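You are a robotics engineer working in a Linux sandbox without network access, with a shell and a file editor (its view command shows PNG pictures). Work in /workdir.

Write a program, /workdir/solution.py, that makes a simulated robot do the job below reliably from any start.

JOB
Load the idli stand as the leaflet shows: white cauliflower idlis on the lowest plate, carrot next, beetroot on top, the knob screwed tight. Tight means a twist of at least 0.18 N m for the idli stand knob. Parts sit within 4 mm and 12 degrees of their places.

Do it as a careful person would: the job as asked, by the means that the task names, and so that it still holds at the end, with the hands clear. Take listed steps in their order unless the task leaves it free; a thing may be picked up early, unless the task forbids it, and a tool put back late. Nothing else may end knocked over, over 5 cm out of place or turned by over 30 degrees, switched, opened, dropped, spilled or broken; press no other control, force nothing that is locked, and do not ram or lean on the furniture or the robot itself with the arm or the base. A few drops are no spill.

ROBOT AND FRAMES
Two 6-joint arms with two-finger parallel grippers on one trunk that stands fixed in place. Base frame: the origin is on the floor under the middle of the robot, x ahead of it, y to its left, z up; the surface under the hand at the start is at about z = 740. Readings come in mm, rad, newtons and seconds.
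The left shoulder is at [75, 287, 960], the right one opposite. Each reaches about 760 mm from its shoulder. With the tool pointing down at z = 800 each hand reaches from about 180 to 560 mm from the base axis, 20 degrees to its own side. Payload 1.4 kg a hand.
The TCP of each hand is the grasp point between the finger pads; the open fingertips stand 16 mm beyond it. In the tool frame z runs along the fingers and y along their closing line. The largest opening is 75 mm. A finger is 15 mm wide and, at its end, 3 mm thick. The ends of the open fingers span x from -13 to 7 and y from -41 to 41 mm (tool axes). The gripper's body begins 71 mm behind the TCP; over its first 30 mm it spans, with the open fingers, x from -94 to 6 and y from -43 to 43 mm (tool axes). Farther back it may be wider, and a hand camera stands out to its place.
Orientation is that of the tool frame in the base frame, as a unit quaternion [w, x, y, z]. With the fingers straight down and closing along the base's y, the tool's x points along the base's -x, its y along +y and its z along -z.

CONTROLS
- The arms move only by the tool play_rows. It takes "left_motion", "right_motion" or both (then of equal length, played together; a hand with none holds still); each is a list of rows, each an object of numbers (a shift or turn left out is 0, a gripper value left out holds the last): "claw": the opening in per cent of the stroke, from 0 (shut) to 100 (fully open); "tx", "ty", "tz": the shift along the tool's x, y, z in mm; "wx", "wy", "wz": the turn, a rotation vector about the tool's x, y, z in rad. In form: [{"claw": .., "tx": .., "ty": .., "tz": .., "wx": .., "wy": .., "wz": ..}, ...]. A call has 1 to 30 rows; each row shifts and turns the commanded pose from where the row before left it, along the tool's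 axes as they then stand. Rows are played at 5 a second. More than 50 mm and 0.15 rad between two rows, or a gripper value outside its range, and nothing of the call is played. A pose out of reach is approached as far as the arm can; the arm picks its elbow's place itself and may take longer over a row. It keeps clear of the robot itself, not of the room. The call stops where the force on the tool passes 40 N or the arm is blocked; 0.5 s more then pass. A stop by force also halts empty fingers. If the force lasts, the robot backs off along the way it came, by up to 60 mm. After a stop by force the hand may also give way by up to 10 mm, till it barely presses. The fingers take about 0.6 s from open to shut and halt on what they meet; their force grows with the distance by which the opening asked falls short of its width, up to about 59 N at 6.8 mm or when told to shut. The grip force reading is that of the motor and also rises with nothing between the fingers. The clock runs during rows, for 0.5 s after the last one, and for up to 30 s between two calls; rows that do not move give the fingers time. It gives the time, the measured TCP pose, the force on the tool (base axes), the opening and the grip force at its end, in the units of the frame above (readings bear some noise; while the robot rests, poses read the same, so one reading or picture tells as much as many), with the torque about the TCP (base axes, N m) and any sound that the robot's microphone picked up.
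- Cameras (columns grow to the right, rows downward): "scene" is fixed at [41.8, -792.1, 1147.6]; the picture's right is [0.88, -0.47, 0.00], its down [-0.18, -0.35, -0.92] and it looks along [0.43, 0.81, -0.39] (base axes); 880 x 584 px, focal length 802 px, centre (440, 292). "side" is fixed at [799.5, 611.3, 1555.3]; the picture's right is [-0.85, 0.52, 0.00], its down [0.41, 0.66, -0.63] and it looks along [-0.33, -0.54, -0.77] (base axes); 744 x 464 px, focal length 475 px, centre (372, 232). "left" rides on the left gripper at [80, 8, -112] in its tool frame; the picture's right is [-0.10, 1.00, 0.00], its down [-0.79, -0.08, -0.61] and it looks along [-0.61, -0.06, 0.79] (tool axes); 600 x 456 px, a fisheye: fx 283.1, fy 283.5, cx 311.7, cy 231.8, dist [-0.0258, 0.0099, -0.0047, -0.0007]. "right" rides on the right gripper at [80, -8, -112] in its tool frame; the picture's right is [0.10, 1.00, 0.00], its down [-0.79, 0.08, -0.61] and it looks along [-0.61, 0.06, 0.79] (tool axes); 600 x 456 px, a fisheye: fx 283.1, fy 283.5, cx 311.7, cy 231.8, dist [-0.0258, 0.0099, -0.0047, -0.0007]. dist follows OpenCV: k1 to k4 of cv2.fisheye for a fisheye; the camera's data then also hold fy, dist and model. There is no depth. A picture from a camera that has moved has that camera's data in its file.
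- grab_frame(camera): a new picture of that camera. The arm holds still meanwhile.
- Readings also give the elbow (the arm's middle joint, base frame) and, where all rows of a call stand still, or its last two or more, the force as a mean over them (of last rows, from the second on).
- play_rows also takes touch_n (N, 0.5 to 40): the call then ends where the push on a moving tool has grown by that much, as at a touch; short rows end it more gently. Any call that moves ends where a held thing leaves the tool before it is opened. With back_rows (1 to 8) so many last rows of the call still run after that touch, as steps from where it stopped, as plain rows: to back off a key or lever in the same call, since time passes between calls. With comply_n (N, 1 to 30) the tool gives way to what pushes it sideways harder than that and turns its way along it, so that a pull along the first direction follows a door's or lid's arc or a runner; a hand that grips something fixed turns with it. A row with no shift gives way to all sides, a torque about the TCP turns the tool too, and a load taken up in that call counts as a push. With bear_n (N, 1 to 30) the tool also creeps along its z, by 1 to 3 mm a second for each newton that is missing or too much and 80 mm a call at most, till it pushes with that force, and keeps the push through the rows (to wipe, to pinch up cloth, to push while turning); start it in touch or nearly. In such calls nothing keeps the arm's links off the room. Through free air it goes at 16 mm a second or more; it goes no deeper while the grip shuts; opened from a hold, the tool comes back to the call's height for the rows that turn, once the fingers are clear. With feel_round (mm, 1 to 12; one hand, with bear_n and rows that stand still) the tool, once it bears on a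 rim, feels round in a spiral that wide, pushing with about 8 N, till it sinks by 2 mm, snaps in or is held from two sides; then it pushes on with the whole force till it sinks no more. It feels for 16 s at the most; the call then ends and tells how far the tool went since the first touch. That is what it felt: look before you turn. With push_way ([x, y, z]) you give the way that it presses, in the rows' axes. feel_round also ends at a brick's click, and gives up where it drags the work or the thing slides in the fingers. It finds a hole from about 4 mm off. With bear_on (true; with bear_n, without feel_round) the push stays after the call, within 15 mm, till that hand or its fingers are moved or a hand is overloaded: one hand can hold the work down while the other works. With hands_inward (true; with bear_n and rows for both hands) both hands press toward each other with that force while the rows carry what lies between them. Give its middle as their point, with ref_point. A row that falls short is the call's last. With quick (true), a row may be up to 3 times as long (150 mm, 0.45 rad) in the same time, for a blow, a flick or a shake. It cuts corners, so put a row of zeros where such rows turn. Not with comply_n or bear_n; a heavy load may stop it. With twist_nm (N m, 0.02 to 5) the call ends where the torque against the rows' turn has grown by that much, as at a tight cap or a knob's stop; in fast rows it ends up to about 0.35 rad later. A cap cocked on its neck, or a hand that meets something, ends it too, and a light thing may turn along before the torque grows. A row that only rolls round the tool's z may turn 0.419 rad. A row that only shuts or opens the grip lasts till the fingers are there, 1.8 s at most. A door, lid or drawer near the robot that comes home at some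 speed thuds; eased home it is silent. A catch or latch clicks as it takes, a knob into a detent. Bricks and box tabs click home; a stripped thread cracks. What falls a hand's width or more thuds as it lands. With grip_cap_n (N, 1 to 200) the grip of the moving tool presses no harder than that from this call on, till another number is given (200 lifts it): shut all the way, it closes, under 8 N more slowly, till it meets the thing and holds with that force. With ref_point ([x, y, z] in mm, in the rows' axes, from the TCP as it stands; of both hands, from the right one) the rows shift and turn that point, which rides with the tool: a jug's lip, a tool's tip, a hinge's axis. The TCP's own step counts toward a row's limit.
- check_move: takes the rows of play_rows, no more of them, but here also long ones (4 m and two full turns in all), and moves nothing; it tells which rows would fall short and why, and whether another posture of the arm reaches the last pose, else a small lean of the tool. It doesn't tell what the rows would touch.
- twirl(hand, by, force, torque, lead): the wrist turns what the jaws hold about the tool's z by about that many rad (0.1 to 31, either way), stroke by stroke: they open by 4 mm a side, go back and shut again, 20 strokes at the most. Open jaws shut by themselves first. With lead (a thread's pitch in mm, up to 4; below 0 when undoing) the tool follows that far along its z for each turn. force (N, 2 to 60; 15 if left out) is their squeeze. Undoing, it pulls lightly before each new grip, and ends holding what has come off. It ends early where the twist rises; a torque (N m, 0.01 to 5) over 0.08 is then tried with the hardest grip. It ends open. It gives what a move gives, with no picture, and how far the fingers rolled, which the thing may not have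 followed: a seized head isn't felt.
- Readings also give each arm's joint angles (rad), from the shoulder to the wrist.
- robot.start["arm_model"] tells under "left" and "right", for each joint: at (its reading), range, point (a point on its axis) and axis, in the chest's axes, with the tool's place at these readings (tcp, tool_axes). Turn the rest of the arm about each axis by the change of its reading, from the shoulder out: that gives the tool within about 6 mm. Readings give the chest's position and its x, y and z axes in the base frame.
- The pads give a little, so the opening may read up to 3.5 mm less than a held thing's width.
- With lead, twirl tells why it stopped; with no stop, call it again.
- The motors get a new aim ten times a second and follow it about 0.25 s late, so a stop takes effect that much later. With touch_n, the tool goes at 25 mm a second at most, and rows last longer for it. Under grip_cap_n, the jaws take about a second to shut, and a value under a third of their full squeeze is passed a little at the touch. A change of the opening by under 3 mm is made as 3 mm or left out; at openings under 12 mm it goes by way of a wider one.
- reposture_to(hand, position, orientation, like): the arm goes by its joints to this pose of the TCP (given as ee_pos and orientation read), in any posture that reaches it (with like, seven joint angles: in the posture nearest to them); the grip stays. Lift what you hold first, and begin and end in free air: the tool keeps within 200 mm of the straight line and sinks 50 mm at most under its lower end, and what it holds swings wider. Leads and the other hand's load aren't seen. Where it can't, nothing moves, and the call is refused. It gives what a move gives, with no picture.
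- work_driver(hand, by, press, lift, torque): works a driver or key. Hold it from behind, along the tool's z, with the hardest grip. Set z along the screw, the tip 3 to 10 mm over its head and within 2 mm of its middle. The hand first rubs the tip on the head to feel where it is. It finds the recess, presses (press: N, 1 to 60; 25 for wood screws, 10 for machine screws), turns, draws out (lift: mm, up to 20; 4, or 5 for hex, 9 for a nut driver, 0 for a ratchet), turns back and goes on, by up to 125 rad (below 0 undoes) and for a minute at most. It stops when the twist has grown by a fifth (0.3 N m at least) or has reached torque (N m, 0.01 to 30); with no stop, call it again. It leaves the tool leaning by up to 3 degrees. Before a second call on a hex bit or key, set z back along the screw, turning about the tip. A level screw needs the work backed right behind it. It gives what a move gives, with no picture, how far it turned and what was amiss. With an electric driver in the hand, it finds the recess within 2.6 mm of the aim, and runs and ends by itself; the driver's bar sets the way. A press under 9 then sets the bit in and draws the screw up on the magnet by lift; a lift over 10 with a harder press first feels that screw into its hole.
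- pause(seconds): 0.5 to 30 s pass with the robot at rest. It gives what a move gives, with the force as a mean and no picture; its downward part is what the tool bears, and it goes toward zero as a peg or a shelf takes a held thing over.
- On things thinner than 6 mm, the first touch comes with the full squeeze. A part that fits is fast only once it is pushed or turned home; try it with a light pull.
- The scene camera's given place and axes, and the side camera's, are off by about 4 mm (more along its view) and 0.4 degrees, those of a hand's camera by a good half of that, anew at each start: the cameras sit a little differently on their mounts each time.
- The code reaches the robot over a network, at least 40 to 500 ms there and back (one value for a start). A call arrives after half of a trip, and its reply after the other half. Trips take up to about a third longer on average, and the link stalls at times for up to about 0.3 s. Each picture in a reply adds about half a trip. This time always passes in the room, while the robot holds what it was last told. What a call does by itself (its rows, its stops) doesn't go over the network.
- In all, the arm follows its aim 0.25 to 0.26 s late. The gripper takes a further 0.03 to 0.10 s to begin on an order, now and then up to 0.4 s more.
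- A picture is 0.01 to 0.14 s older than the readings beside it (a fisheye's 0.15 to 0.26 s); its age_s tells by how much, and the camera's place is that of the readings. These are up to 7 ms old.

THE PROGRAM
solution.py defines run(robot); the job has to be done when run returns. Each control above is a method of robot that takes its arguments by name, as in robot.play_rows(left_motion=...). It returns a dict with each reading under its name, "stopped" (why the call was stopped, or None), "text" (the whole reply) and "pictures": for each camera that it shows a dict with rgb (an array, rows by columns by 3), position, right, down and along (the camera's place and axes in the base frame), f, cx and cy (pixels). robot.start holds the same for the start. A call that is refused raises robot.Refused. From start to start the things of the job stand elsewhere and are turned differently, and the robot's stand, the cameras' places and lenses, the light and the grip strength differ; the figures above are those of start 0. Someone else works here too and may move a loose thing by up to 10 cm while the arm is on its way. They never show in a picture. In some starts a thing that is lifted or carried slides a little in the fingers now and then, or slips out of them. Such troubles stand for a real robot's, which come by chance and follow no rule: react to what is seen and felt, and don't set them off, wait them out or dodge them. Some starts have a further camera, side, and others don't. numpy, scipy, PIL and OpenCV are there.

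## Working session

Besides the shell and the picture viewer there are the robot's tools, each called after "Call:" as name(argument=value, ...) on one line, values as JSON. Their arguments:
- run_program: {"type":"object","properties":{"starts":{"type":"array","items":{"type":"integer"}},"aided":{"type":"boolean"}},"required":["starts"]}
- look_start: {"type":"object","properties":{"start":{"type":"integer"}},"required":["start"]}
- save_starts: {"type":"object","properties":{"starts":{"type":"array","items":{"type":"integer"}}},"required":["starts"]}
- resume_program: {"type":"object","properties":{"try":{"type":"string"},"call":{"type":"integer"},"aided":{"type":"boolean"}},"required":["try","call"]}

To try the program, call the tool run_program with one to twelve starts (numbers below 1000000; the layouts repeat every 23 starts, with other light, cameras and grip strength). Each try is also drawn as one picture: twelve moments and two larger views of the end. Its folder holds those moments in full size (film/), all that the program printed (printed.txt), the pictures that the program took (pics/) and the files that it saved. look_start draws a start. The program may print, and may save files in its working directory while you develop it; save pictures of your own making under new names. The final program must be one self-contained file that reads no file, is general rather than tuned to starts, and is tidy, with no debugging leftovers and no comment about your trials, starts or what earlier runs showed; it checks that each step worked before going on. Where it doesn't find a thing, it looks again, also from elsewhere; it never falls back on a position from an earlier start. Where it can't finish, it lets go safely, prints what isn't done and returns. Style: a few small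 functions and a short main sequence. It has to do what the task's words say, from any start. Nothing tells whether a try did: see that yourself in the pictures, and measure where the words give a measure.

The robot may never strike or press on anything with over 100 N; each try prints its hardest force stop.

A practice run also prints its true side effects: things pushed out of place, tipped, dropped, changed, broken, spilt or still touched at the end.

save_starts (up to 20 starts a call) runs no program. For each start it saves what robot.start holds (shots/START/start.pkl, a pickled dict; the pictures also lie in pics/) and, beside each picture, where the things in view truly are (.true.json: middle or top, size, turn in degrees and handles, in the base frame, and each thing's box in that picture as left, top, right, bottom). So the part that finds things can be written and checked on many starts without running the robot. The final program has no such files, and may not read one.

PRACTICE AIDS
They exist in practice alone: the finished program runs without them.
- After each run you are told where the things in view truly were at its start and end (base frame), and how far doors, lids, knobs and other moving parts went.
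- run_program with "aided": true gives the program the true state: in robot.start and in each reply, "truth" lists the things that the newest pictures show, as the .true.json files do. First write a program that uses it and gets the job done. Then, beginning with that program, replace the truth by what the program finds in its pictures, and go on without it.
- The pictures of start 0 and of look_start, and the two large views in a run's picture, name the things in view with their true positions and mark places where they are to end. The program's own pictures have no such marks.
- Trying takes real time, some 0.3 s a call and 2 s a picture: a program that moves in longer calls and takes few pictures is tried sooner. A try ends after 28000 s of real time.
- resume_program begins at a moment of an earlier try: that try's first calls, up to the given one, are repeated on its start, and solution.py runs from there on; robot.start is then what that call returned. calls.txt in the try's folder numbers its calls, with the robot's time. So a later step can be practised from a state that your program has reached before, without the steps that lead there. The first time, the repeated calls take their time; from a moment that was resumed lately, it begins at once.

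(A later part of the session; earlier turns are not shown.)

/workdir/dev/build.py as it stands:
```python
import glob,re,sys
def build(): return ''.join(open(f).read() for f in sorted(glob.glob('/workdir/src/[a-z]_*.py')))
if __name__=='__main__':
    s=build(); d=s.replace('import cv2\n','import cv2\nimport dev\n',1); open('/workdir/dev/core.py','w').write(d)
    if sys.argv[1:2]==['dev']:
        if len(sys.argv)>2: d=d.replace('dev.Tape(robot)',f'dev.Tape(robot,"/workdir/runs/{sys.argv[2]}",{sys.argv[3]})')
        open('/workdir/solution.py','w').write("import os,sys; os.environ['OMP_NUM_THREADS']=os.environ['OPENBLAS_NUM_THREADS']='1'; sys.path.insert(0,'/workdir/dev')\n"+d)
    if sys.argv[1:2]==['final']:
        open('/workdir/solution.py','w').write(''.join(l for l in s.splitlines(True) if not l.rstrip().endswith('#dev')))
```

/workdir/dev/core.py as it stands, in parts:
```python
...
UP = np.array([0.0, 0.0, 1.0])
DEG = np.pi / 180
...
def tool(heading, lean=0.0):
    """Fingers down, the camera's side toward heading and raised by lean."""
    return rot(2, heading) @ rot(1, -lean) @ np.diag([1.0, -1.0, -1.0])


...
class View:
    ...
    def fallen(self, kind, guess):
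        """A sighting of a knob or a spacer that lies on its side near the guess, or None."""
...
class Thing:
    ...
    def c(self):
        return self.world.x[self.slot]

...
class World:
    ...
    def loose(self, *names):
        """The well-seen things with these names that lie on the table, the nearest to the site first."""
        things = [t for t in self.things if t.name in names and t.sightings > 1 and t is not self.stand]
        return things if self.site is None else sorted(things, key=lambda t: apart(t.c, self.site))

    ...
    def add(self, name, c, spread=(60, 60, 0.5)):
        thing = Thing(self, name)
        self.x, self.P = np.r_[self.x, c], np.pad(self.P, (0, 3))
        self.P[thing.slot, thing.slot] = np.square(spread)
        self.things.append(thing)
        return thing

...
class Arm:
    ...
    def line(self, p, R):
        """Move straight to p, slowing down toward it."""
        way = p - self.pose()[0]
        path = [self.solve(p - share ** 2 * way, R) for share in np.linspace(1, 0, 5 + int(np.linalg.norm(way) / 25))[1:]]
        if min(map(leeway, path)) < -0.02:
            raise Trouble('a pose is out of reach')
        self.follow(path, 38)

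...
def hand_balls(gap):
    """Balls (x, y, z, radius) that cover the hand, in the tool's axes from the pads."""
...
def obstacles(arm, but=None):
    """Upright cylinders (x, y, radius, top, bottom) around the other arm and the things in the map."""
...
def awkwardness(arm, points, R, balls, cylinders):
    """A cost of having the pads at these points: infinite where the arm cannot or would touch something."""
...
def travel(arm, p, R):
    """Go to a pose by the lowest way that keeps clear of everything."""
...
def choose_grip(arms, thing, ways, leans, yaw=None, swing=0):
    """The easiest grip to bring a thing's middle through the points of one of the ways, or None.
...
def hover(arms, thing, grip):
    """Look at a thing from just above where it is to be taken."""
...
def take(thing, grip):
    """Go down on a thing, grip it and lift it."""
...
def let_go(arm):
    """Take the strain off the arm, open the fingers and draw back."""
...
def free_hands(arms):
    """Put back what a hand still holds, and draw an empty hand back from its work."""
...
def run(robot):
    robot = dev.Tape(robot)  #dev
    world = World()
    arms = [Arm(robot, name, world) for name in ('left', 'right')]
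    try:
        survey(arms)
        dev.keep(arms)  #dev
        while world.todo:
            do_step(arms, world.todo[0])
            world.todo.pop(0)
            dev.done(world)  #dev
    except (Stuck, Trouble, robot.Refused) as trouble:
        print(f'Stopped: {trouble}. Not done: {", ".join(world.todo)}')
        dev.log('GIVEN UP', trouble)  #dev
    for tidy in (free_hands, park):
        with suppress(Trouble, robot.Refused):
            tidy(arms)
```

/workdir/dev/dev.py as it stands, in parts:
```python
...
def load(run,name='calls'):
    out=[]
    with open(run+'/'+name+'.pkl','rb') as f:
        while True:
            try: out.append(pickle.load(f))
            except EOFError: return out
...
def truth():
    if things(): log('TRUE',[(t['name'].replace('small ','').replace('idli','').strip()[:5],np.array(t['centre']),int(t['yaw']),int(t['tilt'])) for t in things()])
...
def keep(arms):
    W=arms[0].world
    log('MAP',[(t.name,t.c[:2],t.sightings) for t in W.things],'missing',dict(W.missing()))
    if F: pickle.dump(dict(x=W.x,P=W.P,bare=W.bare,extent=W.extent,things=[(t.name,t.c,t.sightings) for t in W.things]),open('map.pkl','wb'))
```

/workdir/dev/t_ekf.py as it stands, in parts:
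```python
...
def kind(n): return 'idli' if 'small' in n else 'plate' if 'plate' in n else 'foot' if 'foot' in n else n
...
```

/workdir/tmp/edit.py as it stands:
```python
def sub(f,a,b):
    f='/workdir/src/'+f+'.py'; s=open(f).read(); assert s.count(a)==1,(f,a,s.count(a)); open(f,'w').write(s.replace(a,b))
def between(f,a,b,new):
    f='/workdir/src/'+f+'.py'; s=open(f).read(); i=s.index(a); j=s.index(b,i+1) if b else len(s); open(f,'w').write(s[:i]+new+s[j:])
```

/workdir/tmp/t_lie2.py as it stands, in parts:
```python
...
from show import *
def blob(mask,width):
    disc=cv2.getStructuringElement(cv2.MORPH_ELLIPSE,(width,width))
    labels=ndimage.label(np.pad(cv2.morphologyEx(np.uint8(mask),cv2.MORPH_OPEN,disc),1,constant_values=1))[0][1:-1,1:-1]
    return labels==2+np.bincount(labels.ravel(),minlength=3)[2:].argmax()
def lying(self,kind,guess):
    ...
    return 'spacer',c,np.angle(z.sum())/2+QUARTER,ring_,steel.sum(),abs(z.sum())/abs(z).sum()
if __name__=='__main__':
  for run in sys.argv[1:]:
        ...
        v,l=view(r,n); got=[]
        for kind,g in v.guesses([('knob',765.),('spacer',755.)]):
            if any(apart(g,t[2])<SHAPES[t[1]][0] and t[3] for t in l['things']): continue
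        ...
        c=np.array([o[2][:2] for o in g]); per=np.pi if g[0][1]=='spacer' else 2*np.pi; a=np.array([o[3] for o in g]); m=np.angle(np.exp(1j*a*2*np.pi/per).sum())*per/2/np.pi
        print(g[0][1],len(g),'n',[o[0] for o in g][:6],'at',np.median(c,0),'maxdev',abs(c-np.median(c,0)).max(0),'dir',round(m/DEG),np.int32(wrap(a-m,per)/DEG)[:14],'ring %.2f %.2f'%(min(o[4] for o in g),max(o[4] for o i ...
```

```bash
cd /workdir && cat dev/show.py; python3 - <<'EOF'
s=open('/workdir/tmp/t_lie2.py').read()
a=s.index('def blob'); b=s.index("if __name__")
s=s[:a]+'''def lying(v,kind,g):
    s=v.fallen(kind,g)
    return s and (kind[7:],s.c,np.arctan2(s.axes[1,0],s.axes[0,0]),0,0,0)
'''+s[b:]
s=s.replace("[('knob',765.),('spacer',755.)]","[(k,SHAPES[k][1]) for k in FALLEN]").replace(",'ring %.2f %.2f'%(min(o[4] for o in g),max(o[4] for o in g)),'steel',min(o[5] for o in g),max(o[5] for o in g),'d %.2f %.2f'%(min(o[6] for o in g),max(o[6] for o in g))","")
open('/workdir/tmp/t_lie3.py','w').write(s)
EOF
python3 tmp/t_lie3.py 015_start12 015_start16 > tmp/o1 & python3 tmp/t_lie3.py 015_start19 014_start19 > tmp/o2; wait; cat tmp/o1 tmp/o2 | cut -c1-170 | head -50; grep -h LAID runs/015*/log.txt
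```

```text
"""show.py RUN n1 n2 a-b ...: the pictures of these calls with the map drawn in."""
import os; os.environ['OMP_NUM_THREADS']=os.environ['OPENBLAS_NUM_THREADS']='1'
import sys; sys.path.insert(0,'/workdir/dev')
import dev; from core import *; from sheet import sheet
_c={}
def data(run):
    if run not in _c: _c.clear(); _c[run]=dev.load(run),{l['n']:l for l in dev.load(run,'looks')}
    return _c[run]
def picture(run,n):
    L,K=data(run); e=L[n]; p=dict(e['r']['pictures'][e['kw']['camera']]); p['rgb']=cv2.imdecode(p['rgb'],1); return p
def view(run,n):
    L,K=data(run); l=K[n]; t,R=l['mount']
    v=View(picture(run,n),(t+PAD,R),l['gap'],None if l['hull'] is None else l['hull']+PAD); v.t,v.R=l['t'],l['R']; return v,l
def drawn(run,n):
    L,K=data(run)
    if n not in K: return picture(run,n)['rgb']
    v,l=view(run,n); m=v.lens['rgb'].copy()
    for name,kind,c,seen,k in l['things']:
        if apart(c,v.t)<3*(v.t[2]-740) and kind in SHAPES:
            P=v.project(v.outline(kind,c))
            for p in P[::2]: cv2.circle(m,tuple(np.int32(p*16)),10,(255,0,0) if seen else (0,0,255),-1,cv2.LINE_AA,4)
    return m
def numbers(run,args):
    L,K=data(run); out=[]
    for a in args:
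        a,b=map(int,(a.split('-')*2)[:2]); out+=[n for n in range(a,min(b+1,len(L))) if L[n]['name']=='grab_frame']
    return out
if __name__=='__main__':
    ims=[];lab=[];args=sys.argv[1:]
    while args:
        run='/workdir/runs/'+args.pop(0); ns=[]
        while args and '_' not in args[0]: ns.append(args.pop(0))
        for n in numbers(run,ns): ims.append(drawn(run,n)); lab.append(run.split('start')[1]+':'+str(n))
    cols=1 if len(ims)==1 else 2 if len(ims)<=4 else 3 if len(ims)<=9 else 4
    sheet(ims,'/workdir/tmp/a.png',cols,lab,(600,456) if cols<4 else (450,342))
== 015_start12 67 looks 31 found
knob 9 n [52, 121, 135, 137, 150, 152] at [338.4 -74.8] maxdev [ 6.3 11. ] dir 22 [16  0 -4  0  3 -4 -4 -3 -2]
spacer 16 n [123, 135, 139, 145, 148, 150] at [ 422.5 -147.3] maxdev [2.3 1.8] dir -54 [-4  0  0 -1  0  1  1  0  1 -3  1  0  1  2]
knob 5 n [139, 141, 154, 173, 199] at [339.4 -76.6] maxdev [0.8 1.1] dir 23 [-1 -2  2 -2  3]
spacer 1 n [161] at [323.2 -83.4] maxdev [0. 0.] dir 32 [0]
== 015_start16 61 looks 26 found
knob 11 n [52, 115, 117, 119, 127, 144] at [264.1  84.3] maxdev [4.9 1.2] dir -116 [ 6 -1  0 -1  1  1  0 -1  0  2 -6]
spacer 13 n [66, 113, 115, 117, 127, 129] at [340.1  75.8] maxdev [2.1 1.1] dir 67 [ 1  0  0  1  1  1 -1  0  0  0  0 -1  0]
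spacer 2 n [66, 154] at [275.  101.1] maxdev [1.8 1.2] dir 62 [ 3 -3]
== 015_start19 63 looks 39 found
knob 9 n [50, 136, 140, 142, 145, 148] at [ 580.1 -243.2] maxdev [3.8 2.6] dir -106 [ 2 -2  0  1  0 -3  0  2  0]
spacer 11 n [83, 116, 118, 132, 134, 136] at [325.5 -83.7] maxdev [1.5 2.4] dir 30 [ 3 -1 -2  0 -1  0  0  0  0  0  0]
spacer 7 n [100, 136, 140, 157, 173, 176] at [555.7 -59.5] maxdev [2.8 1.4] dir -88 [ 3 -1 -1  0  2  0 -1]
spacer 12 n [116, 118, 120, 132, 134, 162] at [284.5 -14. ] maxdev [2.8 1.5] dir 59 [-1  0 -1  0  0  0 -1 -1  6 -1  0  0]
== 014_start19 166 looks 0 found
  53 LAID knob [344.  -61.5 759. ] 210.00 83.00
  70 LAID spacer [ 306.8 -167.9  755. ] 270.00 83.00
  87 LAID spacer [ 400.2 -162.8  755. ] 300.00 83.00
 118 LAID spacer [403.1 -61.  755. ] 90.00 83.00
  53 LAID knob [270.8  76.9 759. ] 80.00 83.00
  67 LAID spacer [344.1  75.4 755. ] 70.00 83.00
  84 LAID spacer [290.8 190.7 755. ] 130.00 83.00
 102 LAID spacer [243.3   5.7 755. ] 240.00 83.00
  51 LAID knob [ 581.3 -250.7  759. ] 80.00 83.00
  68 LAID spacer [ 610.3 -128.8  755. ] 80.00 83.00
  84 LAID spacer [322.9 -78.5 755. ] 30.00 75.00
 101 LAID spacer [555.5 -61.3 755. ] 90.00 75.00
 117 LAID spacer [283.1 -11.1 755. ] 240.00 83.00
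```

```bash
cd /workdir && python3 -c "
import pickle
e=pickle.load(open('runs/015_start12/calls.pkl','rb')); print(e['dir'], e['r'].keys())"; for r in runs/014_start*; do echo $r $(grep -c TROUBLE $r/log.txt) $(tail -1 $r/printed.txt | cut -c1-150); done; df -h /workdir | tail -1; du -sh runs
```

```text
/workdir/runs/015_start12 dict_keys(['stopped', 'text', 't', 'left_ee_pos', 'left_orientation', 'left_wrist_force', 'left_wrist_torque', 'left_finger_gap', 'left_gripper_force', 'left_joint angles', 'left_elbow', 'right_ee_pos', 'right_orientation', 'right_wrist_force', 'right_wrist_torque', 'right_finger_gap', 'right_gripper_force', 'right_joint angles', 'right_elbow', 'chest position', 'chest axes', 'truth', 'pictures', 'arm_model'])
runs/014_start12 1 foot: the fingers did not close squarely on the foot
runs/014_start13 2 white: the idli slipped out of the fingers
runs/014_start14 2 carrot: the idli does not show where it was
runs/014_start15 1 foot: the fingers did not close squarely on the foot
runs/014_start16 13 Stopped: the step "knob" did not work. Not done: knob, tightening
runs/014_start17 2 foot: the fingers did not close squarely on the foot
runs/014_start18 10 Stopped: the step "knob" did not work. Not done: knob, tightening
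runs/014_start19 1 foot: the fingers did not close squarely on the foot
runs/014_start20 0
runs/014_start21 2 spacer: the fingers did not close squarely on the spacer
runs/014_start22 3 knob: the knob does not show where it was
runs/014_start4 11 Stopped: the step "knob" did not work. Not done: knob, tightening
/dev/vda        252G  7.0G   75G   9% /
4.9G	runs
```

```bash
cd /workdir && cat > dev/lay.py <<'EOF'
"""Lays the knob and two spacers on their sides, to try the recovery (starts 900-999 only)."""
import os,types,dev,numpy as np
def lay(arms,G):
    try: n=int(os.getcwd().split('start')[-1])
    except ValueError: return
    if not 900<=n<1000: return
    g=types.SimpleNamespace(**G); world=arms[0].world; rng=np.random.default_rng(n); spots=[]; DEG,UP=g.DEG,g.UP
    for t in world.loose('knob')+world.loose('spacer')[:3]:
        try:
            grip=g.choose_grip(arms,t,[[t.c+55*UP]],(-45,-48))
            if not grip: continue
            arm=grip.arm; c=t.c.copy(); g.hover(arms,t,grip); g.take(t,grip); done=False
            for lean in (38,30,20):
                for h in rng.permutation(g.HEADINGS):
                    R=g.tool(h,lean*DEG); p=np.r_[c[:2],759 if t.kind=='knob' else 755]
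                    if np.isfinite(g.awkwardness(arm,[p,p+55*UP],R,g.hand_balls(45),g.obstacles(arm))):
                        g.travel(arm,p+55*UP,R); arm.line(p+10*UP,R); arm.line(p,R); g.let_go(arm); done=True
                        dev.log('LAID',t.kind,p,h/DEG,lean-grip.lean/DEG); break
                if done: break
            if not done: g.let_go(arm)
            spots.append(c); b=world.add('knob',np.r_[c[:2],765]); b.sightings=3; b.fake=True
        except g.Trouble as e:
            dev.log('TROUBLE',e); g.free_hands(arms)
    world.things=[t for t in world.things if not hasattr(t,'fake')]
    dev.log('SABOTAGED',spots); dev.truth()
EOF
python3 - <<'EOF'
import sys; sys.path.insert(0,'/workdir/tmp')
from edit import *
sub('h_job',"        dev.keep(arms)  #dev\n","        dev.keep(arms); __import__('lay').lay(arms, globals())  #dev\n")
EOF
python3 dev/build.py dev
```

```text
(no output)
```

Call:
run_program(starts=[16,18,4,28,30,34,40,43,38,900,907,916], aided=true)

```text
start 16: the program ran to its end; ended at 738 s after 433 calls; force stops 0; side effects: none; picture: runs/016_start16/film.png
truly, at the start (base frame, mm): idli stand foot middle [461.0, 68.0, 825.0], turned -87.0 degrees; spacer middle [250.0, 4.0, 748.0], turned 127.0 degrees; idli plate middle [322.0, 314.0, 754.0], turned -87.0 degrees; small cauliflower idli middle [356.0, -88.0, 757.0], turned -106.0 degrees; small cauliflower idli middle [423.0, -169.0, 757.0], turned -1.0 degrees; small cauliflower idli middle [409.0, -318.0, 757.0], turned -73.0 degrees; small cauliflower idli middle [490.0, -250.0, 757.0], turned 151.0 degrees; spacer middle [351.0, 74.0, 748.0], turned -13.0 degrees; idli plate middle [521.0, 254.0, 754.0], turned -68.0 degrees; small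 carrot idli middle [349.0, -162.0, 757.0], turned 152.0 degrees; small carrot idli middle [336.0, -312.0, 757.0], turned -163.0 degrees; small carrot idli middle [416.0, -244.0, 757.0], turned 96.0 degrees; small carrot idli middle [504.0, -101.0, 757.0], turned -46.0 degrees; spacer middle [298.0, 189.0, 748.0], turned 104.0 degrees; idli plate middle [420.0, 485.0, 754.0], turned -105.0 degrees; small beetroot idli middle [343.0, -237.0, 757.0], turned 71.0 degrees
truly, at the end (base frame, mm): idli stand foot middle [383.0, 91.0, 825.0], turned -30.0 degrees; spacer middle [495.0, 381.0, 748.0], turned 130.0 degrees; idli plate middle [383.0, 91.0, 770.0], turned -120.0 degrees; small cauliflower idli middle [371.0, 138.0, 775.0], turned -66.0 degrees; small cauliflower idli middle [396.0, 43.0, 774.0], turned 93.0 degrees; small cauliflower idli middle [431.0, 103.0, 771.0], turned -55.0 degrees; small cauliflower idli middle [336.0, 77.0, 777.0], turned 24.0 degrees; spacer middle [383.0, 91.0, 793.0], turned -31.0 degrees; idli plate middle [383.0, 91.0, 815.0], turned -120.0 degrees; small carrot idli middle [430.0, 104.0, 816.0], turned -133.0 degrees; small carrot idli middle [336.0, -312.0, 757.0], turned -163.0 degrees; small carrot idli middle [337.0, 78.0, 821.0], turned -121.0 degrees; small carrot idli middle [396.0, 44.0, 818.0], turned -45.0 degrees; spacer middle [290.0, 506.0, 748.0], turned 103.0 degrees; idli plate middle [420.0, 485.0, 754.0], turned -105.0 degrees; small beetroot idli middle [343.0, -237.0, 757.0], turned 71.0 degrees
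foot: the fingers did not close squarely on the foot
carrot: the idli slipped out of the fingers
carrot: the idli slipped out of the fingers
carrot: the idli does not show where it was
carrot: there is no clear way for the hand
carrot: there is no clear way for the hand
carrot: there is no clear way for the hand
carrot: there is no clear way for the hand
carrot: there is no clear way for the hand
carrot: there is no clear way for the hand
carrot: there is no clear way for the hand
carrot: there is no clear way for the hand
carrot: there is no clear way for the hand
Stopped: the step "carrot" did not work. Not done: carrot, spacer, plate, beetroot, beetroot, beetroot, beetroot, spacer, knob, tightening

start 18: the program ran to its end; ended at 701 s after 402 calls; force stops 0; side effects: none; picture: runs/016_start18/film.png
truly, at the start (base frame, mm): idli stand foot middle [520.0, 17.0, 825.0], turned 108.0 degrees; spacer middle [324.0, 105.0, 748.0], turned 126.0 degrees; idli plate middle [375.0, 265.0, 754.0], turned -80.0 degrees; small cauliflower idli middle [396.0, -130.0, 757.0], turned -102.0 degrees; small cauliflower idli middle [468.0, -207.0, 757.0], turned 3.0 degrees; small cauliflower idli middle [463.0, -357.0, 757.0], turned -70.0 degrees; small cauliflower idli middle [539.0, -285.0, 757.0], turned 155.0 degrees; spacer middle [361.0, 10.0, 748.0], turned 59.0 degrees; idli plate middle [605.0, 301.0, 754.0], turned -87.0 degrees; small carrot idli middle [394.0, -205.0, 757.0], turned 155.0 degrees; small carrot idli middle [389.0, -355.0, 757.0], turned -159.0 degrees; small carrot idli middle [465.0, -282.0, 757.0], turned 99.0 degrees; small carrot idli middle [544.0, -135.0, 757.0], turned -43.0 degrees; spacer middle [315.0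, -28.0, 748.0], turned -176.0 degrees; idli plate middle [470.0, 435.0, 754.0], turned -105.0 degrees; small beetroot idli middle [391.0, -280.0, 757.0], turned 75.0 degrees
truly, at the end (base frame, mm): idli stand foot middle [288.0, -35.0, 825.0], turned 54.0 degrees; spacer middle [317.0, -54.0, 755.0], turned 102.0 degrees; idli plate middle [364.0, 260.0, 754.0], turned -150.0 degrees; small cauliflower idli middle [396.0, -130.0, 757.0], turned -102.0 degrees; small cauliflower idli middle [468.0, -207.0, 757.0], turned 3.0 degrees; small cauliflower idli middle [463.0, -357.0, 757.0], turned -70.0 degrees; small cauliflower idli middle [539.0, -285.0, 757.0], turned 155.0 degrees; spacer middle [429.0, 82.0, 748.0], turned 59.0 degrees; idli plate middle [605.0, 301.0, 754.0], turned -87.0 degrees; small carrot idli middle [394.0, -205.0, 757.0], turned 155.0 degrees; small carrot idli middle [389.0, -355.0, 757.0], turned -159.0 degrees; small carrot idli middle [465.0, -282.0, 757.0], turned 99.0 degrees; small carrot idli middle [544.0, -135.0, 757.0], turned -43.0 degrees; spacer middle [385.0, 114.0, 748.0], turned -173.0 degrees; idli plate middle [470.0, 435.0, 754.0], turned -105.0 degrees; small beetroot idli middle [391.0, -280.0, 757.0], turned 75.0 degrees
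plate: the plate slipped out of the fingers
plate: a pose is out of reach
plate: a pose is out of reach
plate: the plate slipped out of the fingers
plate: a pose is out of reach
plate: a pose is out of reach
plate: a pose is out of reach
plate: a pose is out of reach
plate: a pose is out of reach
plate: a pose is out of reach
Stopped: the step "plate" did not work. Not done: plate, white, white, white, white, spacer, plate, carrot, carrot, carrot, carrot, spacer, plate, beetroot, beetroot, beetroot, beetroot, spacer, knob, tightening

start 4: the program ran to its end; ended at 1164 s after 700 calls; force stops 0; side effects: none; picture: runs/016_start4/film.png
truly, at the start (base frame, mm): idli stand foot middle [455.0, -12.0, 825.0], turned -75.0 degrees; spacer middle [342.0, -10.0, 748.0], turned 25.0 degrees; idli plate middle [431.0, 212.0, 754.0], turned -87.0 degrees; small cauliflower idli middle [416.0, -177.0, 757.0], turned -105.0 degrees; small cauliflower idli middle [485.0, -257.0, 757.0], turned 0.0 degrees; small cauliflower idli middle [474.0, -407.0, 757.0], turned -72.0 degrees; small cauliflower idli middle [553.0, -337.0, 757.0], turned 152.0 degrees; spacer middle [626.0, 82.0, 748.0], turned -154.0 degrees; idli plate middle [629.0, 241.0, 754.0], turned -50.0 degrees; small carrot idli middle [411.0, -252.0, 757.0], turned 153.0 degrees; small carrot idli middle [400.0, -401.0, 757.0], turned -162.0 degrees; small carrot idli middle [479.0, -332.0, 757.0], turned 97.0 degrees; small carrot idli middle [564.0, -187.0, 757.0], turned -45.0 degrees; spacer middle [580.0, 61.0, 748.0], turned 142.0 degrees; idli plate middle [520.0, 385.0, 754.0], turned -105.0 degrees; small beetroot idli middle [405.0, -326.0, 757.0], turned 72.0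 degrees
truly, at the end (base frame, mm): idli stand foot middle [355.0, 33.0, 825.0], turned -161.0 degrees; spacer middle [354.0, 33.0, 846.0], turned -16.0 degrees; idli plate middle [355.0, 33.0, 780.0], turned -159.0 degrees; small cauliflower idli middle [374.0, 78.0, 784.0], turned -146.0 degrees; small cauliflower idli middle [399.0, 13.0, 784.0], turned -39.0 degrees; small cauliflower idli middle [335.0, -12.0, 784.0], turned -113.0 degrees; small cauliflower idli middle [310.0, 53.0, 784.0], turned -168.0 degrees; spacer middle [354.0, 34.0, 890.0], turned 168.0 degrees; idli plate middle [355.0, 33.0, 824.0], turned 24.0 degrees; small carrot idli middle [372.0, 78.0, 828.0], turned 120.0 degrees; small carrot idli middle [400.0, 15.0, 828.0], turned 125.0 degrees; small carrot idli middle [337.0, -13.0, 828.0], turned 37.0 degrees; small carrot idli middle [309.0, 50.0, 828.0], turned -84.0 degrees; spacer middle [355.0, 33.0, 758.0], turned 97.0 degrees; idli plate middle [355.0, 33.0, 868.0], turned 23.0 degrees; small beetroot idli middle [373.0, 78.0, 872.0], turned 49.0 degrees
foot: the fingers did not close squarely on the foot
knob: the knob does not show where it was

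start 28: the program ran to its end; ended at 1331 s after 743 calls; force stops 0; side effects: none; picture: runs/016_start28/film.png
truly, at the start (base frame, mm): idli stand foot middle [548.0, -13.0, 825.0], turned -142.0 degrees; spacer middle [347.0, -12.0, 748.0], turned 1.0 degrees; idli plate middle [425.0, 215.0, 754.0], turned -80.0 degrees; small cauliflower idli middle [431.0, -167.0, 757.0], turned -101.0 degrees; small cauliflower idli middle [505.0, -242.0, 757.0], turned 4.0 degrees; small cauliflower idli middle [505.0, -392.0, 757.0], turned -68.0 degrees; small cauliflower idli middle [579.0, -317.0, 757.0], turned 156.0 degrees; spacer middle [417.0, -41.0, 748.0], turned -108.0 degrees; idli plate middle [615.0, 215.0, 754.0], turned -55.0 degrees; small carrot idli middle [431.0, -242.0, 757.0], turned 157.0 degrees; small carrot idli middle [431.0, -392.0, 757.0], turned -158.0 degrees; small carrot idli middle [505.0, -317.0, 757.0], turned 101.0 degrees; small carrot idli middle [579.0, -167.0, 757.0], turned -41.0 degrees; spacer middle [323.0, -254.0, 748.0], turned -132.0 degrees; idli plate middle [520.0, 385.0, 754.0], turned -105.0 degrees; small beetroot idli middle [431.0, -317.0, 757.0], turned 76.0 degrees
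truly, at the end (base frame, mm): idli stand foot middle [356.0, -37.0, 825.0], turned -154.0 degrees; spacer middle [356.0, -37.0, 802.0], turned -42.0 degrees; idli plate middle [356.0, -37.0, 780.0], turned -154.0 degrees; small cauliflower idli middle [371.0, 9.0, 784.0], turned -113.0 degrees; small cauliflower idli middle [401.0, -53.0, 784.0], turned 23.0 degrees; small cauliflower idli middle [309.0, -21.0, 784.0], turned 87.0 degrees; small cauliflower idli middle [339.0, -84.0, 784.0], turned -167.0 degrees; spacer middle [356.0, -37.0, 890.0], turned -130.0 degrees; idli plate middle [355.0, -37.0, 824.0], turned 26.0 degrees; small carrot idli middle [401.0, -53.0, 828.0], turned 93.0 degrees; small carrot idli middle [371.0, 9.0, 828.0], turned 178.0 degrees; small carrot idli middle [308.0, -22.0, 828.0], turned -162.0 degrees; small carrot idli middle [339.0, -83.0, 828.0], turned -23.0 degrees; spacer middle [355.0, -37.0, 846.0], turned -135.0 degrees; idli plate middle [356.0, -37.0, 868.0], turned -154.0 degrees; small beetroot idli middle [401.0, -53.0, 872.0], turned 67.0 degrees
beetroot: the idli slipped out of the fingers

start 30: the program ran to its end; ended at 1171 s after 711 calls; force stops 0; side effects: none; picture: runs/016_start30/film.png
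truly, at the start (base frame, mm): idli stand foot middle [493.0, -74.0, 825.0], turned -88.0 degrees; spacer middle [594.0, -53.0, 748.0], turned -67.0 degrees; idli plate middle [368.0, 168.0, 754.0], turned -84.0 degrees; small cauliflower idli middle [338.0, -217.0, 757.0], turned -102.0 degrees; small cauliflower idli middle [411.0, -293.0, 757.0], turned 3.0 degrees; small cauliflower idli middle [408.0, -443.0, 757.0], turned -69.0 degrees; small cauliflower idli middle [483.0, -369.0, 757.0], turned 155.0 degrees; spacer middle [325.0, 41.0, 748.0], turned -39.0 degrees; idli plate middle [578.0, 134.0, 754.0], turned 5.0 degrees; small carrot idli middle [337.0, -292.0, 757.0], turned 156.0 degrees; small carrot idli middle [334.0, -442.0, 757.0], turned -159.0 degrees; small carrot idli middle [409.0, -368.0, 757.0], turned 100.0 degrees; small carrot idli middle [486.0, -219.0, 757.0], turned -42.0 degrees; spacer middle [380.0, 17.0, 748.0], turned -15.0 degrees; idli plate middle [470.0, 335.0, 754.0], turned -105.0 degrees; small beetroot idli middle [335.0, -367.0, 757.0], turned 75.0 degrees
truly, at the end (base frame, mm): idli stand foot middle [308.0, -30.0, 825.0], turned -84.0 degrees; spacer middle [308.0, -30.0, 890.0], turned 120.0 degrees; idli plate middle [308.0, -30.0, 780.0], turned -85.0 degrees; small cauliflower idli middle [271.0, 1.0, 784.0], turned -37.0 degrees; small cauliflower idli middle [339.0, 7.0, 784.0], turned 99.0 degrees; small cauliflower idli middle [345.0, -61.0, 784.0], turned -35.0 degrees; small cauliflower idli middle [276.0, -68.0, 784.0], turned 121.0 degrees; spacer middle [308.0, -30.0, 802.0], turned -83.0 degrees; idli plate middle [308.0, -30.0, 824.0], turned -85.0 degrees; small carrot idli middle [270.0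, 1.0, 828.0], turned 161.0 degrees; small carrot idli middle [339.0, 8.0, 828.0], turned 168.0 degrees; small carrot idli middle [345.0, -62.0, 828.0], turned 56.0 degrees; small carrot idli middle [276.0, -67.0, 828.0], turned 174.0 degrees; spacer middle [307.0, -30.0, 846.0], turned -61.0 degrees; idli plate middle [307.0, -30.0, 868.0], turned -174.0 degrees; small beetroot idli middle [345.0, -61.0, 872.0], turned 30.0 degrees
foot: the fingers did not close squarely on the foot

start 34: the program ran to its end; ended at 1209 s after 685 calls; force stops 0; side effects: none; picture: runs/016_start34/film.png
truly, at the start (base frame, mm): idli stand foot middle [485.0, -93.0, 825.0], turned 70.0 degrees; spacer middle [229.0, -52.0, 748.0], turned 147.0 degrees; idli plate middle [325.0, 115.0, 754.0], turned -80.0 degrees; small cauliflower idli middle [328.0, -286.0, 757.0], turned -89.0 degrees; small cauliflower idli middle [416.0, -345.0, 757.0], turned 16.0 degrees; small cauliflower idli middle [445.0, -492.0, 757.0], turned -57.0 degrees; small cauliflower idli middle [503.0, -404.0, 757.0], turned 168.0 degrees; spacer middle [307.0, -149.0, 748.0], turned -75.0 degrees; idli plate middle [520.0, 116.0, 754.0], turned -52.0 degrees; small carrot idli middle [343.0, -360.0, 757.0], turned 168.0 degrees; small carrot idli middle [373.0, -507.0, 757.0], turned -146.0 degrees; small carrot idli middle [430.0, -419.0, 757.0], turned 112.0 degrees; small carrot idli middle [473.0, -257.0, 757.0], turned -29.0 degrees; spacer middle [233.0, -306.0, 748.0], turned 147.0 degrees; idli plate middle [420.0, 285.0, 754.0], turned -105.0 degrees; small beetroot idli middle [358.0, -433.0, 757.0], turned 88.0 degrees
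truly, at the end (base frame, mm): idli stand foot middle [301.0, -78.0, 825.0], turned 27.0 degrees; spacer middle [302.0, -77.0, 846.0], turned 124.0 degrees; idli plate middle [301.0, -78.0, 780.0], turned -62.0 degrees; small cauliflower idli middle [255.0, -63.0, 784.0], turned -20.0 degrees; small cauliflower idli middle [315.0, -31.0, 784.0], turned 124.0 degrees; small cauliflower idli middle [348.0, -92.0, 784.0], turned -19.0 degrees; small cauliflower idli middle [287.0, -124.0, 784.0], turned 37.0 degrees; spacer middle [301.0, -78.0, 890.0], turned -86.0 degrees; idli plate middle [301.0, -78.0, 824.0], turned 118.0 degrees; small carrot idli middle [254.0, -63.0, 828.0], turned -154.0 degrees; small carrot idli middle [315.0, -31.0, 828.0], turned 101.0 degrees; small carrot idli middle [348.0, -92.0, 828.0], turned 99.0 degrees; small carrot idli middle [286.0, -124.0, 828.0], turned -141.0 degrees; spacer middle [301.0, -77.0, 802.0], turned 154.0 degrees; idli plate middle [302.0, -78.0, 868.0], turned -152.0 degrees; small beetroot idli middle [316.0, -31.0, 872.0], turned 83.0 degrees
foot: the fingers did not close squarely on the foot

start 40: the program ran to its end; ended at 1337 s after 852 calls; force stops 0; side effects: none; picture: runs/016_start40/film.png
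truly, at the start (base frame, mm): idli stand foot middle [534.0, -103.0, 825.0], turned -88.0 degrees; spacer middle [323.0, -56.0, 748.0], turned -136.0 degrees; idli plate middle [372.0, 107.0, 754.0], turned -84.0 degrees; small cauliflower idli middle [367.0, -273.0, 757.0], turned -102.0 degrees; small cauliflower idli middle [439.0, -350.0, 757.0], turned 3.0 degrees; small cauliflower idli middle [435.0, -499.0, 757.0], turned -70.0 degrees; small cauliflower idli middle [511.0, -426.0, 757.0], turned 155.0 degrees; spacer middle [387.0, -35.0, 748.0], turned -153.0 degrees; idli plate middle [572.0, 134.0, 754.0], turned -66.0 degrees; small carrot idli middle [365.0, -348.0, 757.0], turned 155.0 degrees; small carrot idli middle [361.0, -498.0, 757.0], turned -159.0 degrees; small carrot idli middle [437.0, -425.0, 757.0], turned 99.0 degrees; small carrot idli middle [514.0, -276.0, 757.0], turned -42.0 degrees; spacer middle [611.0, -243.0, 748.0], turned -16.0 degrees; idli plate middle [470.0, 285.0, 754.0], turned -105.0 degrees; small beetroot idli middle [363.0, -423.0, 757.0], turned 75.0 degrees
truly, at the end (base frame, mm): idli stand foot middle [304.0, -69.0, 825.0], turned -66.0 degrees; spacer middle [304.0, -69.0, 890.0], turned -122.0 degrees; idli plate middle [304.0, -68.0, 780.0], turned 23.0 degrees; small cauliflower idli middle [322.0, -23.0, 784.0], turned -111.0 degrees; small cauliflower idli middle [349.0, -87.0, 784.0], turned 16.0 degrees; small cauliflower idli middle [258.0, -51.0, 784.0], turned 57.0 degrees; small cauliflower idli middle [285.0, -113.0, 784.0], turned 144.0 degrees; spacer middle [303.0, -69.0, 758.0], turned -143.0 degrees; idli plate middle [304.0, -68.0, 824.0], turned 25.0 degrees; small carrot idli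 middle [258.0, -52.0, 828.0], turned 177.0 degrees; small carrot idli middle [351.0, -85.0, 828.0], turned -123.0 degrees; small carrot idli middle [320.0, -23.0, 828.0], turned -167.0 degrees; small carrot idli middle [287.0, -114.0, 828.0], turned -140.0 degrees; spacer middle [303.0, -68.0, 846.0], turned -25.0 degrees; idli plate middle [304.0, -68.0, 868.0], turned -157.0 degrees; small beetroot idli middle [322.0, -24.0, 872.0], turned 66.0 degrees
foot: the fingers did not close squarely on the foot
spacer: the fingers did not close squarely on the spacer
spacer: the spacer slipped out of the fingers

start 43: the program ran to its end; ended at 1274 s after 687 calls; force stops 0; side effects: none; picture: runs/016_start43/film.png
truly, at the start (base frame, mm): idli stand foot middle [637.0, -108.0, 825.0], turned 39.0 degrees; spacer middle [499.0, -17.0, 748.0], turned 179.0 degrees; idli plate middle [425.0, 115.0, 754.0], turned -80.0 degrees; small cauliflower idli middle [414.0, -288.0, 757.0], turned -94.0 degrees; small cauliflower idli middle [496.0, -354.0, 757.0], turned 11.0 degrees; small cauliflower idli middle [512.0, -503.0, 757.0], turned -62.0 degrees; small cauliflower idli middle [578.0, -421.0, 757.0], turned 163.0 degrees; spacer middle [375.0, 248.0, 748.0], turned 121.0 degrees; idli plate middle [622.0, 137.0, 754.0], turned -53.0 degrees; small carrot idli middle [422.0, -362.0, 757.0], turned 163.0 degrees; small carrot idli middle [439.0, -511.0, 757.0], turned -151.0 degrees; small carrot idli middle [504.0, -429.0, 757.0], turned 107.0 degrees; small carrot idli middle [561.0, -272.0, 757.0], turned -35.0 degrees; spacer middle [376.0, -28.0, 748.0], turned -134.0 degrees; idli plate middle [520.0, 285.0, 754.0], turned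 -105.0 degrees; small beetroot idli middle [430.0, -437.0, 757.0], turned 83.0 degrees
truly, at the end (base frame, mm): idli stand foot middle [362.0, -24.0, 825.0], turned 19.0 degrees; spacer middle [362.0, -24.0, 758.0], turned 167.0 degrees; idli plate middle [362.0, -25.0, 780.0], turned 19.0 degrees; small cauliflower idli middle [384.0, 19.0, 784.0], turned -115.0 degrees; small cauliflower idli middle [341.0, -68.0, 784.0], turned -70.0 degrees; small cauliflower idli middle [405.0, -46.0, 784.0], turned -22.0 degrees; small cauliflower idli middle [318.0, -3.0, 784.0], turned -177.0 degrees; spacer middle [361.0, -24.0, 890.0], turned 99.0 degrees; idli plate middle [362.0, -25.0, 868.0], turned -162.0 degrees; small carrot idli middle [382.0, 20.0, 828.0], turned 144.0 degrees; small carrot idli middle [340.0, -69.0, 828.0], turned -173.0 degrees; small carrot idli middle [317.0, -4.0, 828.0], turned -161.0 degrees; small carrot idli middle [405.0, -45.0, 828.0], turned -103.0 degrees; spacer middle [361.0, -24.0, 802.0], turned -129.0 degrees; idli plate middle [362.0, -24.0, 824.0], turned -160.0 degrees; small beetroot idli middle [384.0, 19.0, 872.0], turned 62.0 degrees
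carrot: there is no carrot to be seen

start 38: the program ran to its end; ended at 1402 s after 725 calls; force stops 0; side effects: none; picture: runs/016_start38/film.png
truly, at the start (base frame, mm): idli stand foot middle [513.0, 42.0, 825.0], turned -103.0 degrees; spacer middle [319.0, 22.0, 748.0], turned 110.0 degrees; idli plate middle [279.0, 252.0, 754.0], turned -89.0 degrees; small cauliflower idli middle [268.0, -138.0, 757.0], turned -103.0 degrees; small cauliflower idli middle [339.0, -217.0, 757.0], turned 2.0 degrees; small cauliflower idli middle [332.0, -366.0, 757.0], turned -71.0 degrees; small cauliflower idli middle [410.0, -295.0, 757.0], turned 154.0 degrees; spacer middle [403.0, 26.0, 748.0], turned -20.0 degrees; idli plate middle [491.0, 288.0, 754.0], turned -50.0 degrees; small carrot idli middle [265.0, -213.0, 757.0], turned 154.0 degrees; small carrot idli middle [259.0, -363.0, 757.0], turned -160.0 degrees; small carrot idli middle [336.0, -292.0, 757.0], turned 98.0 degrees; small carrot idli middle [416.0, -145.0, 757.0], turned -43.0 degrees; spacer middle [216.0, -10.0, 748.0], turned 123.0 degrees; idli plate middle [370.0, 435.0, 754.0], turned -105.0 degrees; small beetroot idli middle [262.0, -288.0, 757.0], turned 74.0 degrees
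truly, at the end (base frame, mm): idli stand foot middle [317.0, 75.0, 825.0], turned -160.0 degrees; spacer middle [316.0, 75.0, 802.0], turned 72.0 degrees; idli plate middle [317.0, 75.0, 780.0], turned -71.0 degrees; small cauliflower idli middle [361.0, 53.0, 784.0], turned -25.0 degrees; small cauliflower idli middle [273.0, 96.0, 784.0], turned 100.0 degrees; small cauliflower idli middle [339.0, 118.0, 784.0], turned -70.0 degrees; small cauliflower idli middle [295.0, 31.0, 784.0], turned 134.0 degrees; spacer middle [316.0, 75.0, 846.0], turned -30.0 degrees; idli plate middle [316.0, 75.0, 824.0], turned 15.0 degrees; small carrot idli middle [341.0, 118.0, 828.0], turned 104.0 degrees; small carrot idli middle [358.0, 51.0, 828.0], turned -79.0 degrees; small carrot idli middle [274.0, 99.0, 828.0], turned 166.0 degrees; small carrot idli middle [292.0, 33.0, 828.0], turned -166.0 degrees; spacer middle [316.0, 75.0, 758.0], turned 70.0 degrees; idli plate middle [317.0, 75.0, 868.0], turned -163.0 degrees; small beetroot idli middle [359.0, 52.0, 872.0], turned 145.0 degrees
foot: the fingers did not close squarely on the foot
foot: the fingers did not close squarely on the foot

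start 900: the program ran to its end; ended at 1461 s after 894 calls; force stops 0; side effects: none; picture: runs/016_start900/film.png
truly, at the start (base frame, mm): idli stand foot middle [491.0, -45.0, 825.0], turned 175.0 degrees; spacer middle [348.0, 97.0, 748.0], turned -31.0 degrees; idli plate middle [332.0, 215.0, 754.0], turned -92.0 degrees; small cauliflower idli middle [344.0, -194.0, 757.0], turned -100.0 degrees; small cauliflower idli middle [418.0, -268.0, 757.0], turned 5.0 degrees; small cauliflower idli middle [418.0, -418.0, 757.0], turned -68.0 degrees; small cauliflower idli middle [492.0, -343.0, 757.0], turned 157.0 degrees; spacer middle [249.0, -33.0, 748.0], turned -169.0 degrees; idli plate middle [541.0, 152.0, 754.0], turned -11.0 degrees; small carrot idli middle [344.0, -269.0, 757.0], turned 157.0 degrees; small carrot idli middle [344.0, -419.0, 757.0], turned -157.0 degrees; small carrot idli middle [418.0, -343.0, 757.0], turned 101.0 degrees; small carrot idli middle [492.0, -193.0, 757.0], turned -41.0 degrees; spacer middle [322.0, -72.0, 748.0], turned 89.0 degrees; idli plate middle [420.0, 385.0, 754.0], turned -105.0 degrees; small beetroot idli middle [344.0, -344.0, 757.0], turned 77.0 degrees
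truly, at the end (base frame, mm): idli stand foot middle [307.0, 11.0, 825.0], turned -156.0 degrees; spacer middle [306.0, 11.0, 802.0], turned 72.0 degrees; idli plate middle [307.0, 11.0, 780.0], turned -158.0 degrees; small cauliflower idli middle [261.0, 31.0, 784.0], turned -81.0 degrees; small cauliflower idli middle [326.0, 56.0, 784.0], turned 126.0 degrees; small cauliflower idli middle [351.0, -8.0, 784.0], turned -9.0 degrees; small cauliflower idli middle [287.0, -33.0, 784.0], turned 140.0 degrees; spacer middle [306.0, 11.0, 758.0], turned -141.0 degrees; idli plate middle [307.0, 12.0, 824.0], turned -68.0 degrees; small carrot idli middle [262.0, 30.0, 828.0], turned 170.0 degrees; small carrot idli middle [326.0, 56.0, 828.0], turned -174.0 degrees; small carrot idli middle [352.0, -8.0, 828.0], turned 88.0 degrees; small carrot idli middle [288.0, -34.0, 828.0], turned -169.0 degrees; spacer middle [307.0, 12.0, 846.0], turned 165.0 degrees; idli plate middle [307.0, 12.0, 868.0], turned -158.0 degrees; small beetroot idli middle [327.0, 57.0, 872.0], turned 49.0 degrees
foot: the foot does not show where it was
foot: the knob does not show where it was
foot: the fingers did not close squarely on the foot
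white: the idli slipped out of the fingers
plate: the plate slipped out of the fingers
beetroot: the idli slipped out of the fingers

start 907: the program ran to its end; ended at 1742 s after 973 calls; force stops 0; side effects: none; picture: runs/016_start907/film.png
truly, at the start (base frame, mm): idli stand foot middle [500.0, 60.0, 825.0], turned -90.0 degrees; spacer middle [359.0, 48.0, 748.0], turned -3.0 degrees; idli plate middle [381.0, 243.0, 754.0], turned -87.0 degrees; small cauliflower idli middle [438.0, -133.0, 757.0], turned -108.0 degrees; small cauliflower idli middle [502.0, -217.0, 757.0], turned -3.0 degrees; small cauliflower idli middle [483.0, -366.0, 757.0], turned -75.0 degrees; small cauliflower idli middle [566.0, -300.0, 757.0], turned 149.0 degrees; spacer middle [393.0, 5.0, 748.0], turned 102.0 degrees; idli plate middle [574.0, 263.0, 754.0], turned -55.0 degrees; small carrot idli middle [429.0, -208.0, 757.0], turned 150.0 degrees; small carrot idli middle [410.0, -356.0, 757.0], turned -165.0 degrees; small carrot idli middle [493.0, -291.0, 757.0], turned 94.0 degrees; small carrot idli middle [585.0, -151.0, 757.0], turned -48.0 degrees; spacer middle [292.0, -65.0, 748.0], turned -96.0 degrees; idli plate middle [470.0, 435.0, 754.0], turned -105.0 degrees; small beetroot idli middle [419.0, -282.0, 757.0], turned 69.0 degrees
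truly, at the end (base frame, mm): idli stand foot middle [334.0, 14.0, 825.0], turned -144.0 degrees; spacer middle [333.0, 15.0, 846.0], turned -32.0 degrees; idli plate middle [334.0, 14.0, 780.0], turned -144.0 degrees; small cauliflower idli middle [285.0, 20.0, 784.0], turned -91.0 degrees; small cauliflower idli middle [382.0, 7.0, 784.0], turned -23.0 degrees; small cauliflower idli middle [341.0, 63.0, 784.0], turned 97.0 degrees; small cauliflower idli middle [327.0, -34.0, 784.0], turned -174.0 degrees; spacer middle [334.0, 15.0, 890.0], turned -177.0 degrees; idli plate middle [334.0, 14.0, 824.0], turned 36.0 degrees; small carrot idli middle [327.0, -35.0, 828.0], turned 104.0 degrees; small carrot idli middle [286.0, 21.0, 828.0], turned 139.0 degrees; small carrot idli middle [341.0, 62.0, 828.0], turned -160.0 degrees; small carrot idli middle [382.0, 6.0, 828.0], turned -83.0 degrees; spacer middle [334.0, 15.0, 802.0], turned -171.0 degrees; idli plate middle [334.0, 14.0, 868.0], turned -54.0 degrees; small beetroot idli middle [342.0, 63.0, 872.0], turned 54.0 degrees
foot: the fingers did not close squarely on the foot
carrot: the idli does not show where it was
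knob: there is no knob to be seen
knob: the knob does not show where it was
knob: the knob does not show where it was

start 916: the program ran to its end; ended at 1308 s after 793 calls; force stops 0; side effects: none; picture: runs/016_start916/film.png
truly, at the start (base frame, mm): idli stand foot middle [449.0, 10.0, 825.0], turned -91.0 degrees; spacer middle [284.0, -14.0, 748.0], turned 174.0 degrees; idli plate middle [317.0, 200.0, 754.0], turned -80.0 degrees; small cauliflower idli middle [306.0, -180.0, 757.0], turned -97.0 degrees; small cauliflower idli middle [385.0, -250.0, 757.0], turned 8.0 degrees; small cauliflower idli middle [394.0, -400.0, 757.0], turned -65.0 degrees; small cauliflower idli middle [463.0, -320.0, 757.0], turned 160.0 degrees; spacer middle [323.0, -81.0, 748.0], turned -33.0 degrees; idli plate middle [535.0, 250.0, 754.0], turned -50.0 degrees; small carrot idli middle [311.0, -254.0, 757.0], turned 160.0 degrees; small carrot idli middle [320.0, -404.0, 757.0], turned -154.0 degrees; small carrot idli middle [389.0, -325.0, 757.0], turned 104.0 degrees; small carrot idli middle [454.0, -171.0, 757.0], turned -37.0 degrees; spacer middle [611.0, -133.0, 748.0], turned -81.0 degrees; idli plate middle [420.0, 385.0, 754.0], turned -105.0 degrees; small beetroot idli middle [315.0, -329.0, 757.0], turned 80.0 degrees
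truly, at the end (base frame, mm): idli stand foot middle [314.0, 13.0, 825.0], turned -168.0 degrees; spacer middle [313.0, 13.0, 758.0], turned -33.0 degrees; idli plate middle [313.0, 13.0, 780.0], turned -78.0 degrees; small cauliflower idli middle [272.0, 39.0, 784.0], turned -34.0 degrees; small cauliflower idli middle [339.0, 54.0, 784.0], turned 119.0 degrees; small cauliflower idli middle [354.0, -13.0, 784.0], turned -32.0 degrees; small cauliflower idli middle [286.0, -29.0, 784.0], turned 121.0 degrees; spacer middle [313.0, 13.0, 802.0], turned -82.0 degrees; idli plate middle [313.0, 13.0, 824.0], turned 12.0 degrees; small carrot idli middle [272.0, 40.0, 828.0], turned 152.0 degrees; small carrot idli middle [340.0, 54.0, 828.0], turned 176.0 degrees; small carrot idli middle [355.0, -13.0, 828.0], turned 67.0 degrees; small carrot idli middle [287.0, -28.0, 828.0], turned -175.0 degrees; spacer middle [313.0, 13.0, 890.0], turned 14.0 degrees; idli plate middle [313.0, 13.0, 868.0], turned -168.0 degrees; small beetroot idli middle [340.0, 54.0, 872.0], turned 41.0 degrees
foot: the fingers did not close squarely on the foot
```

```bash
cd /workdir; grep -nE "TROUBLE|DONE|site|STOPPED|TEXT" runs/016_start16/log.txt | cut -c1-170 | head -50; echo; grep -nE "TROUBLE|DONE|site|STOPPED|TEXT" runs/016_start18/log.txt | cut -c1-170 | head -50
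```

```text
34:  35 site [312.  84. 740.] [[331.90 400] [459.30 410]]
90: 106 TROUBLE foot the fingers did not close squarely on the foot
93: 110 site [312.  84. 740.] [[331.90 400] [459.30 410]]
106: 127 DONE 21 left; t 209.50
133: 152 DONE 20 left; t 249.40
155: 173 DONE 19 left; t 286.70
172: 194 DONE 18 left; t 326.20
202: 231 DONE 17 left; t 382.10
217: 249 DONE 16 left; t 416.10
247: 286 DONE 15 left; t 479.80
267: 305 DONE 14 left; t 512.80
289: 325 DONE 13 left; t 547.00
306: 345 DONE 12 left; t 579.30
313: 351 STOPPED stopped in row 7 (right hand): the held thing left the tool; the commanded pose is now the measured one
314: 351 TEXT play_rows [stopped in row 7 (right hand): the held thing left the tool; the commanded pose is now the measured one]
315: 353 TROUBLE carrot the idli slipped out of the fingers
333: 375 DONE 11 left; t 634.80
343: 385 STOPPED stopped in row 6 (left hand): the held thing left the tool; the commanded pose is now the measured one
344: 385 TEXT play_rows [stopped in row 6 (left hand): the held thing left the tool; the commanded pose is now the measured one]
345: 387 TROUBLE carrot the idli slipped out of the fingers
363: 408 DONE 10 left; t 693.00
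368: 411 TROUBLE carrot the idli does not show where it was
373: 416 TROUBLE carrot there is no clear way for the hand
378: 421 TROUBLE carrot there is no clear way for the hand
383: 426 TROUBLE carrot there is no clear way for the hand
387: 427 TROUBLE carrot there is no clear way for the hand
391: 428 TROUBLE carrot there is no clear way for the hand
395: 429 TROUBLE carrot there is no clear way for the hand
399: 430 TROUBLE carrot there is no clear way for the hand
403: 431 TROUBLE carrot there is no clear way for the hand
407: 432 TROUBLE carrot there is no clear way for the hand

35:  37 site [312. -40. 740.] [[423.21 420] [362.08 365]]
88: 104 DONE 21 left; t 185.30
111: 126 DONE 20 left; t 221.90
118: 132 STOPPED stopped in row 4 (left hand): the held thing left the tool; the commanded pose is now the measured one
119: 132 TEXT play_rows [stopped in row 4 (left hand): the held thing left the tool; the commanded pose is now the measured one]
120: 134 TROUBLE plate the plate slipped out of the fingers
153: 164 TROUBLE plate a pose is out of reach
190: 200 TROUBLE plate a pose is out of reach
207: 218 STOPPED stopped in row 4 (left hand): the held thing left the tool; the commanded pose is now the measured one
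208: 218 TEXT play_rows [stopped in row 4 (left hand): the held thing left the tool; the commanded pose is now the measured one]
209: 220 TROUBLE plate the plate slipped out of the fingers
235: 243 TROUBLE plate a pose is out of reach
266: 273 TROUBLE plate a pose is out of reach
296: 302 TROUBLE plate a pose is out of reach
327: 332 TROUBLE plate a pose is out of reach
360: 365 TROUBLE plate a pose is out of reach
388: 392 TROUBLE plate a pose is out of reach
```

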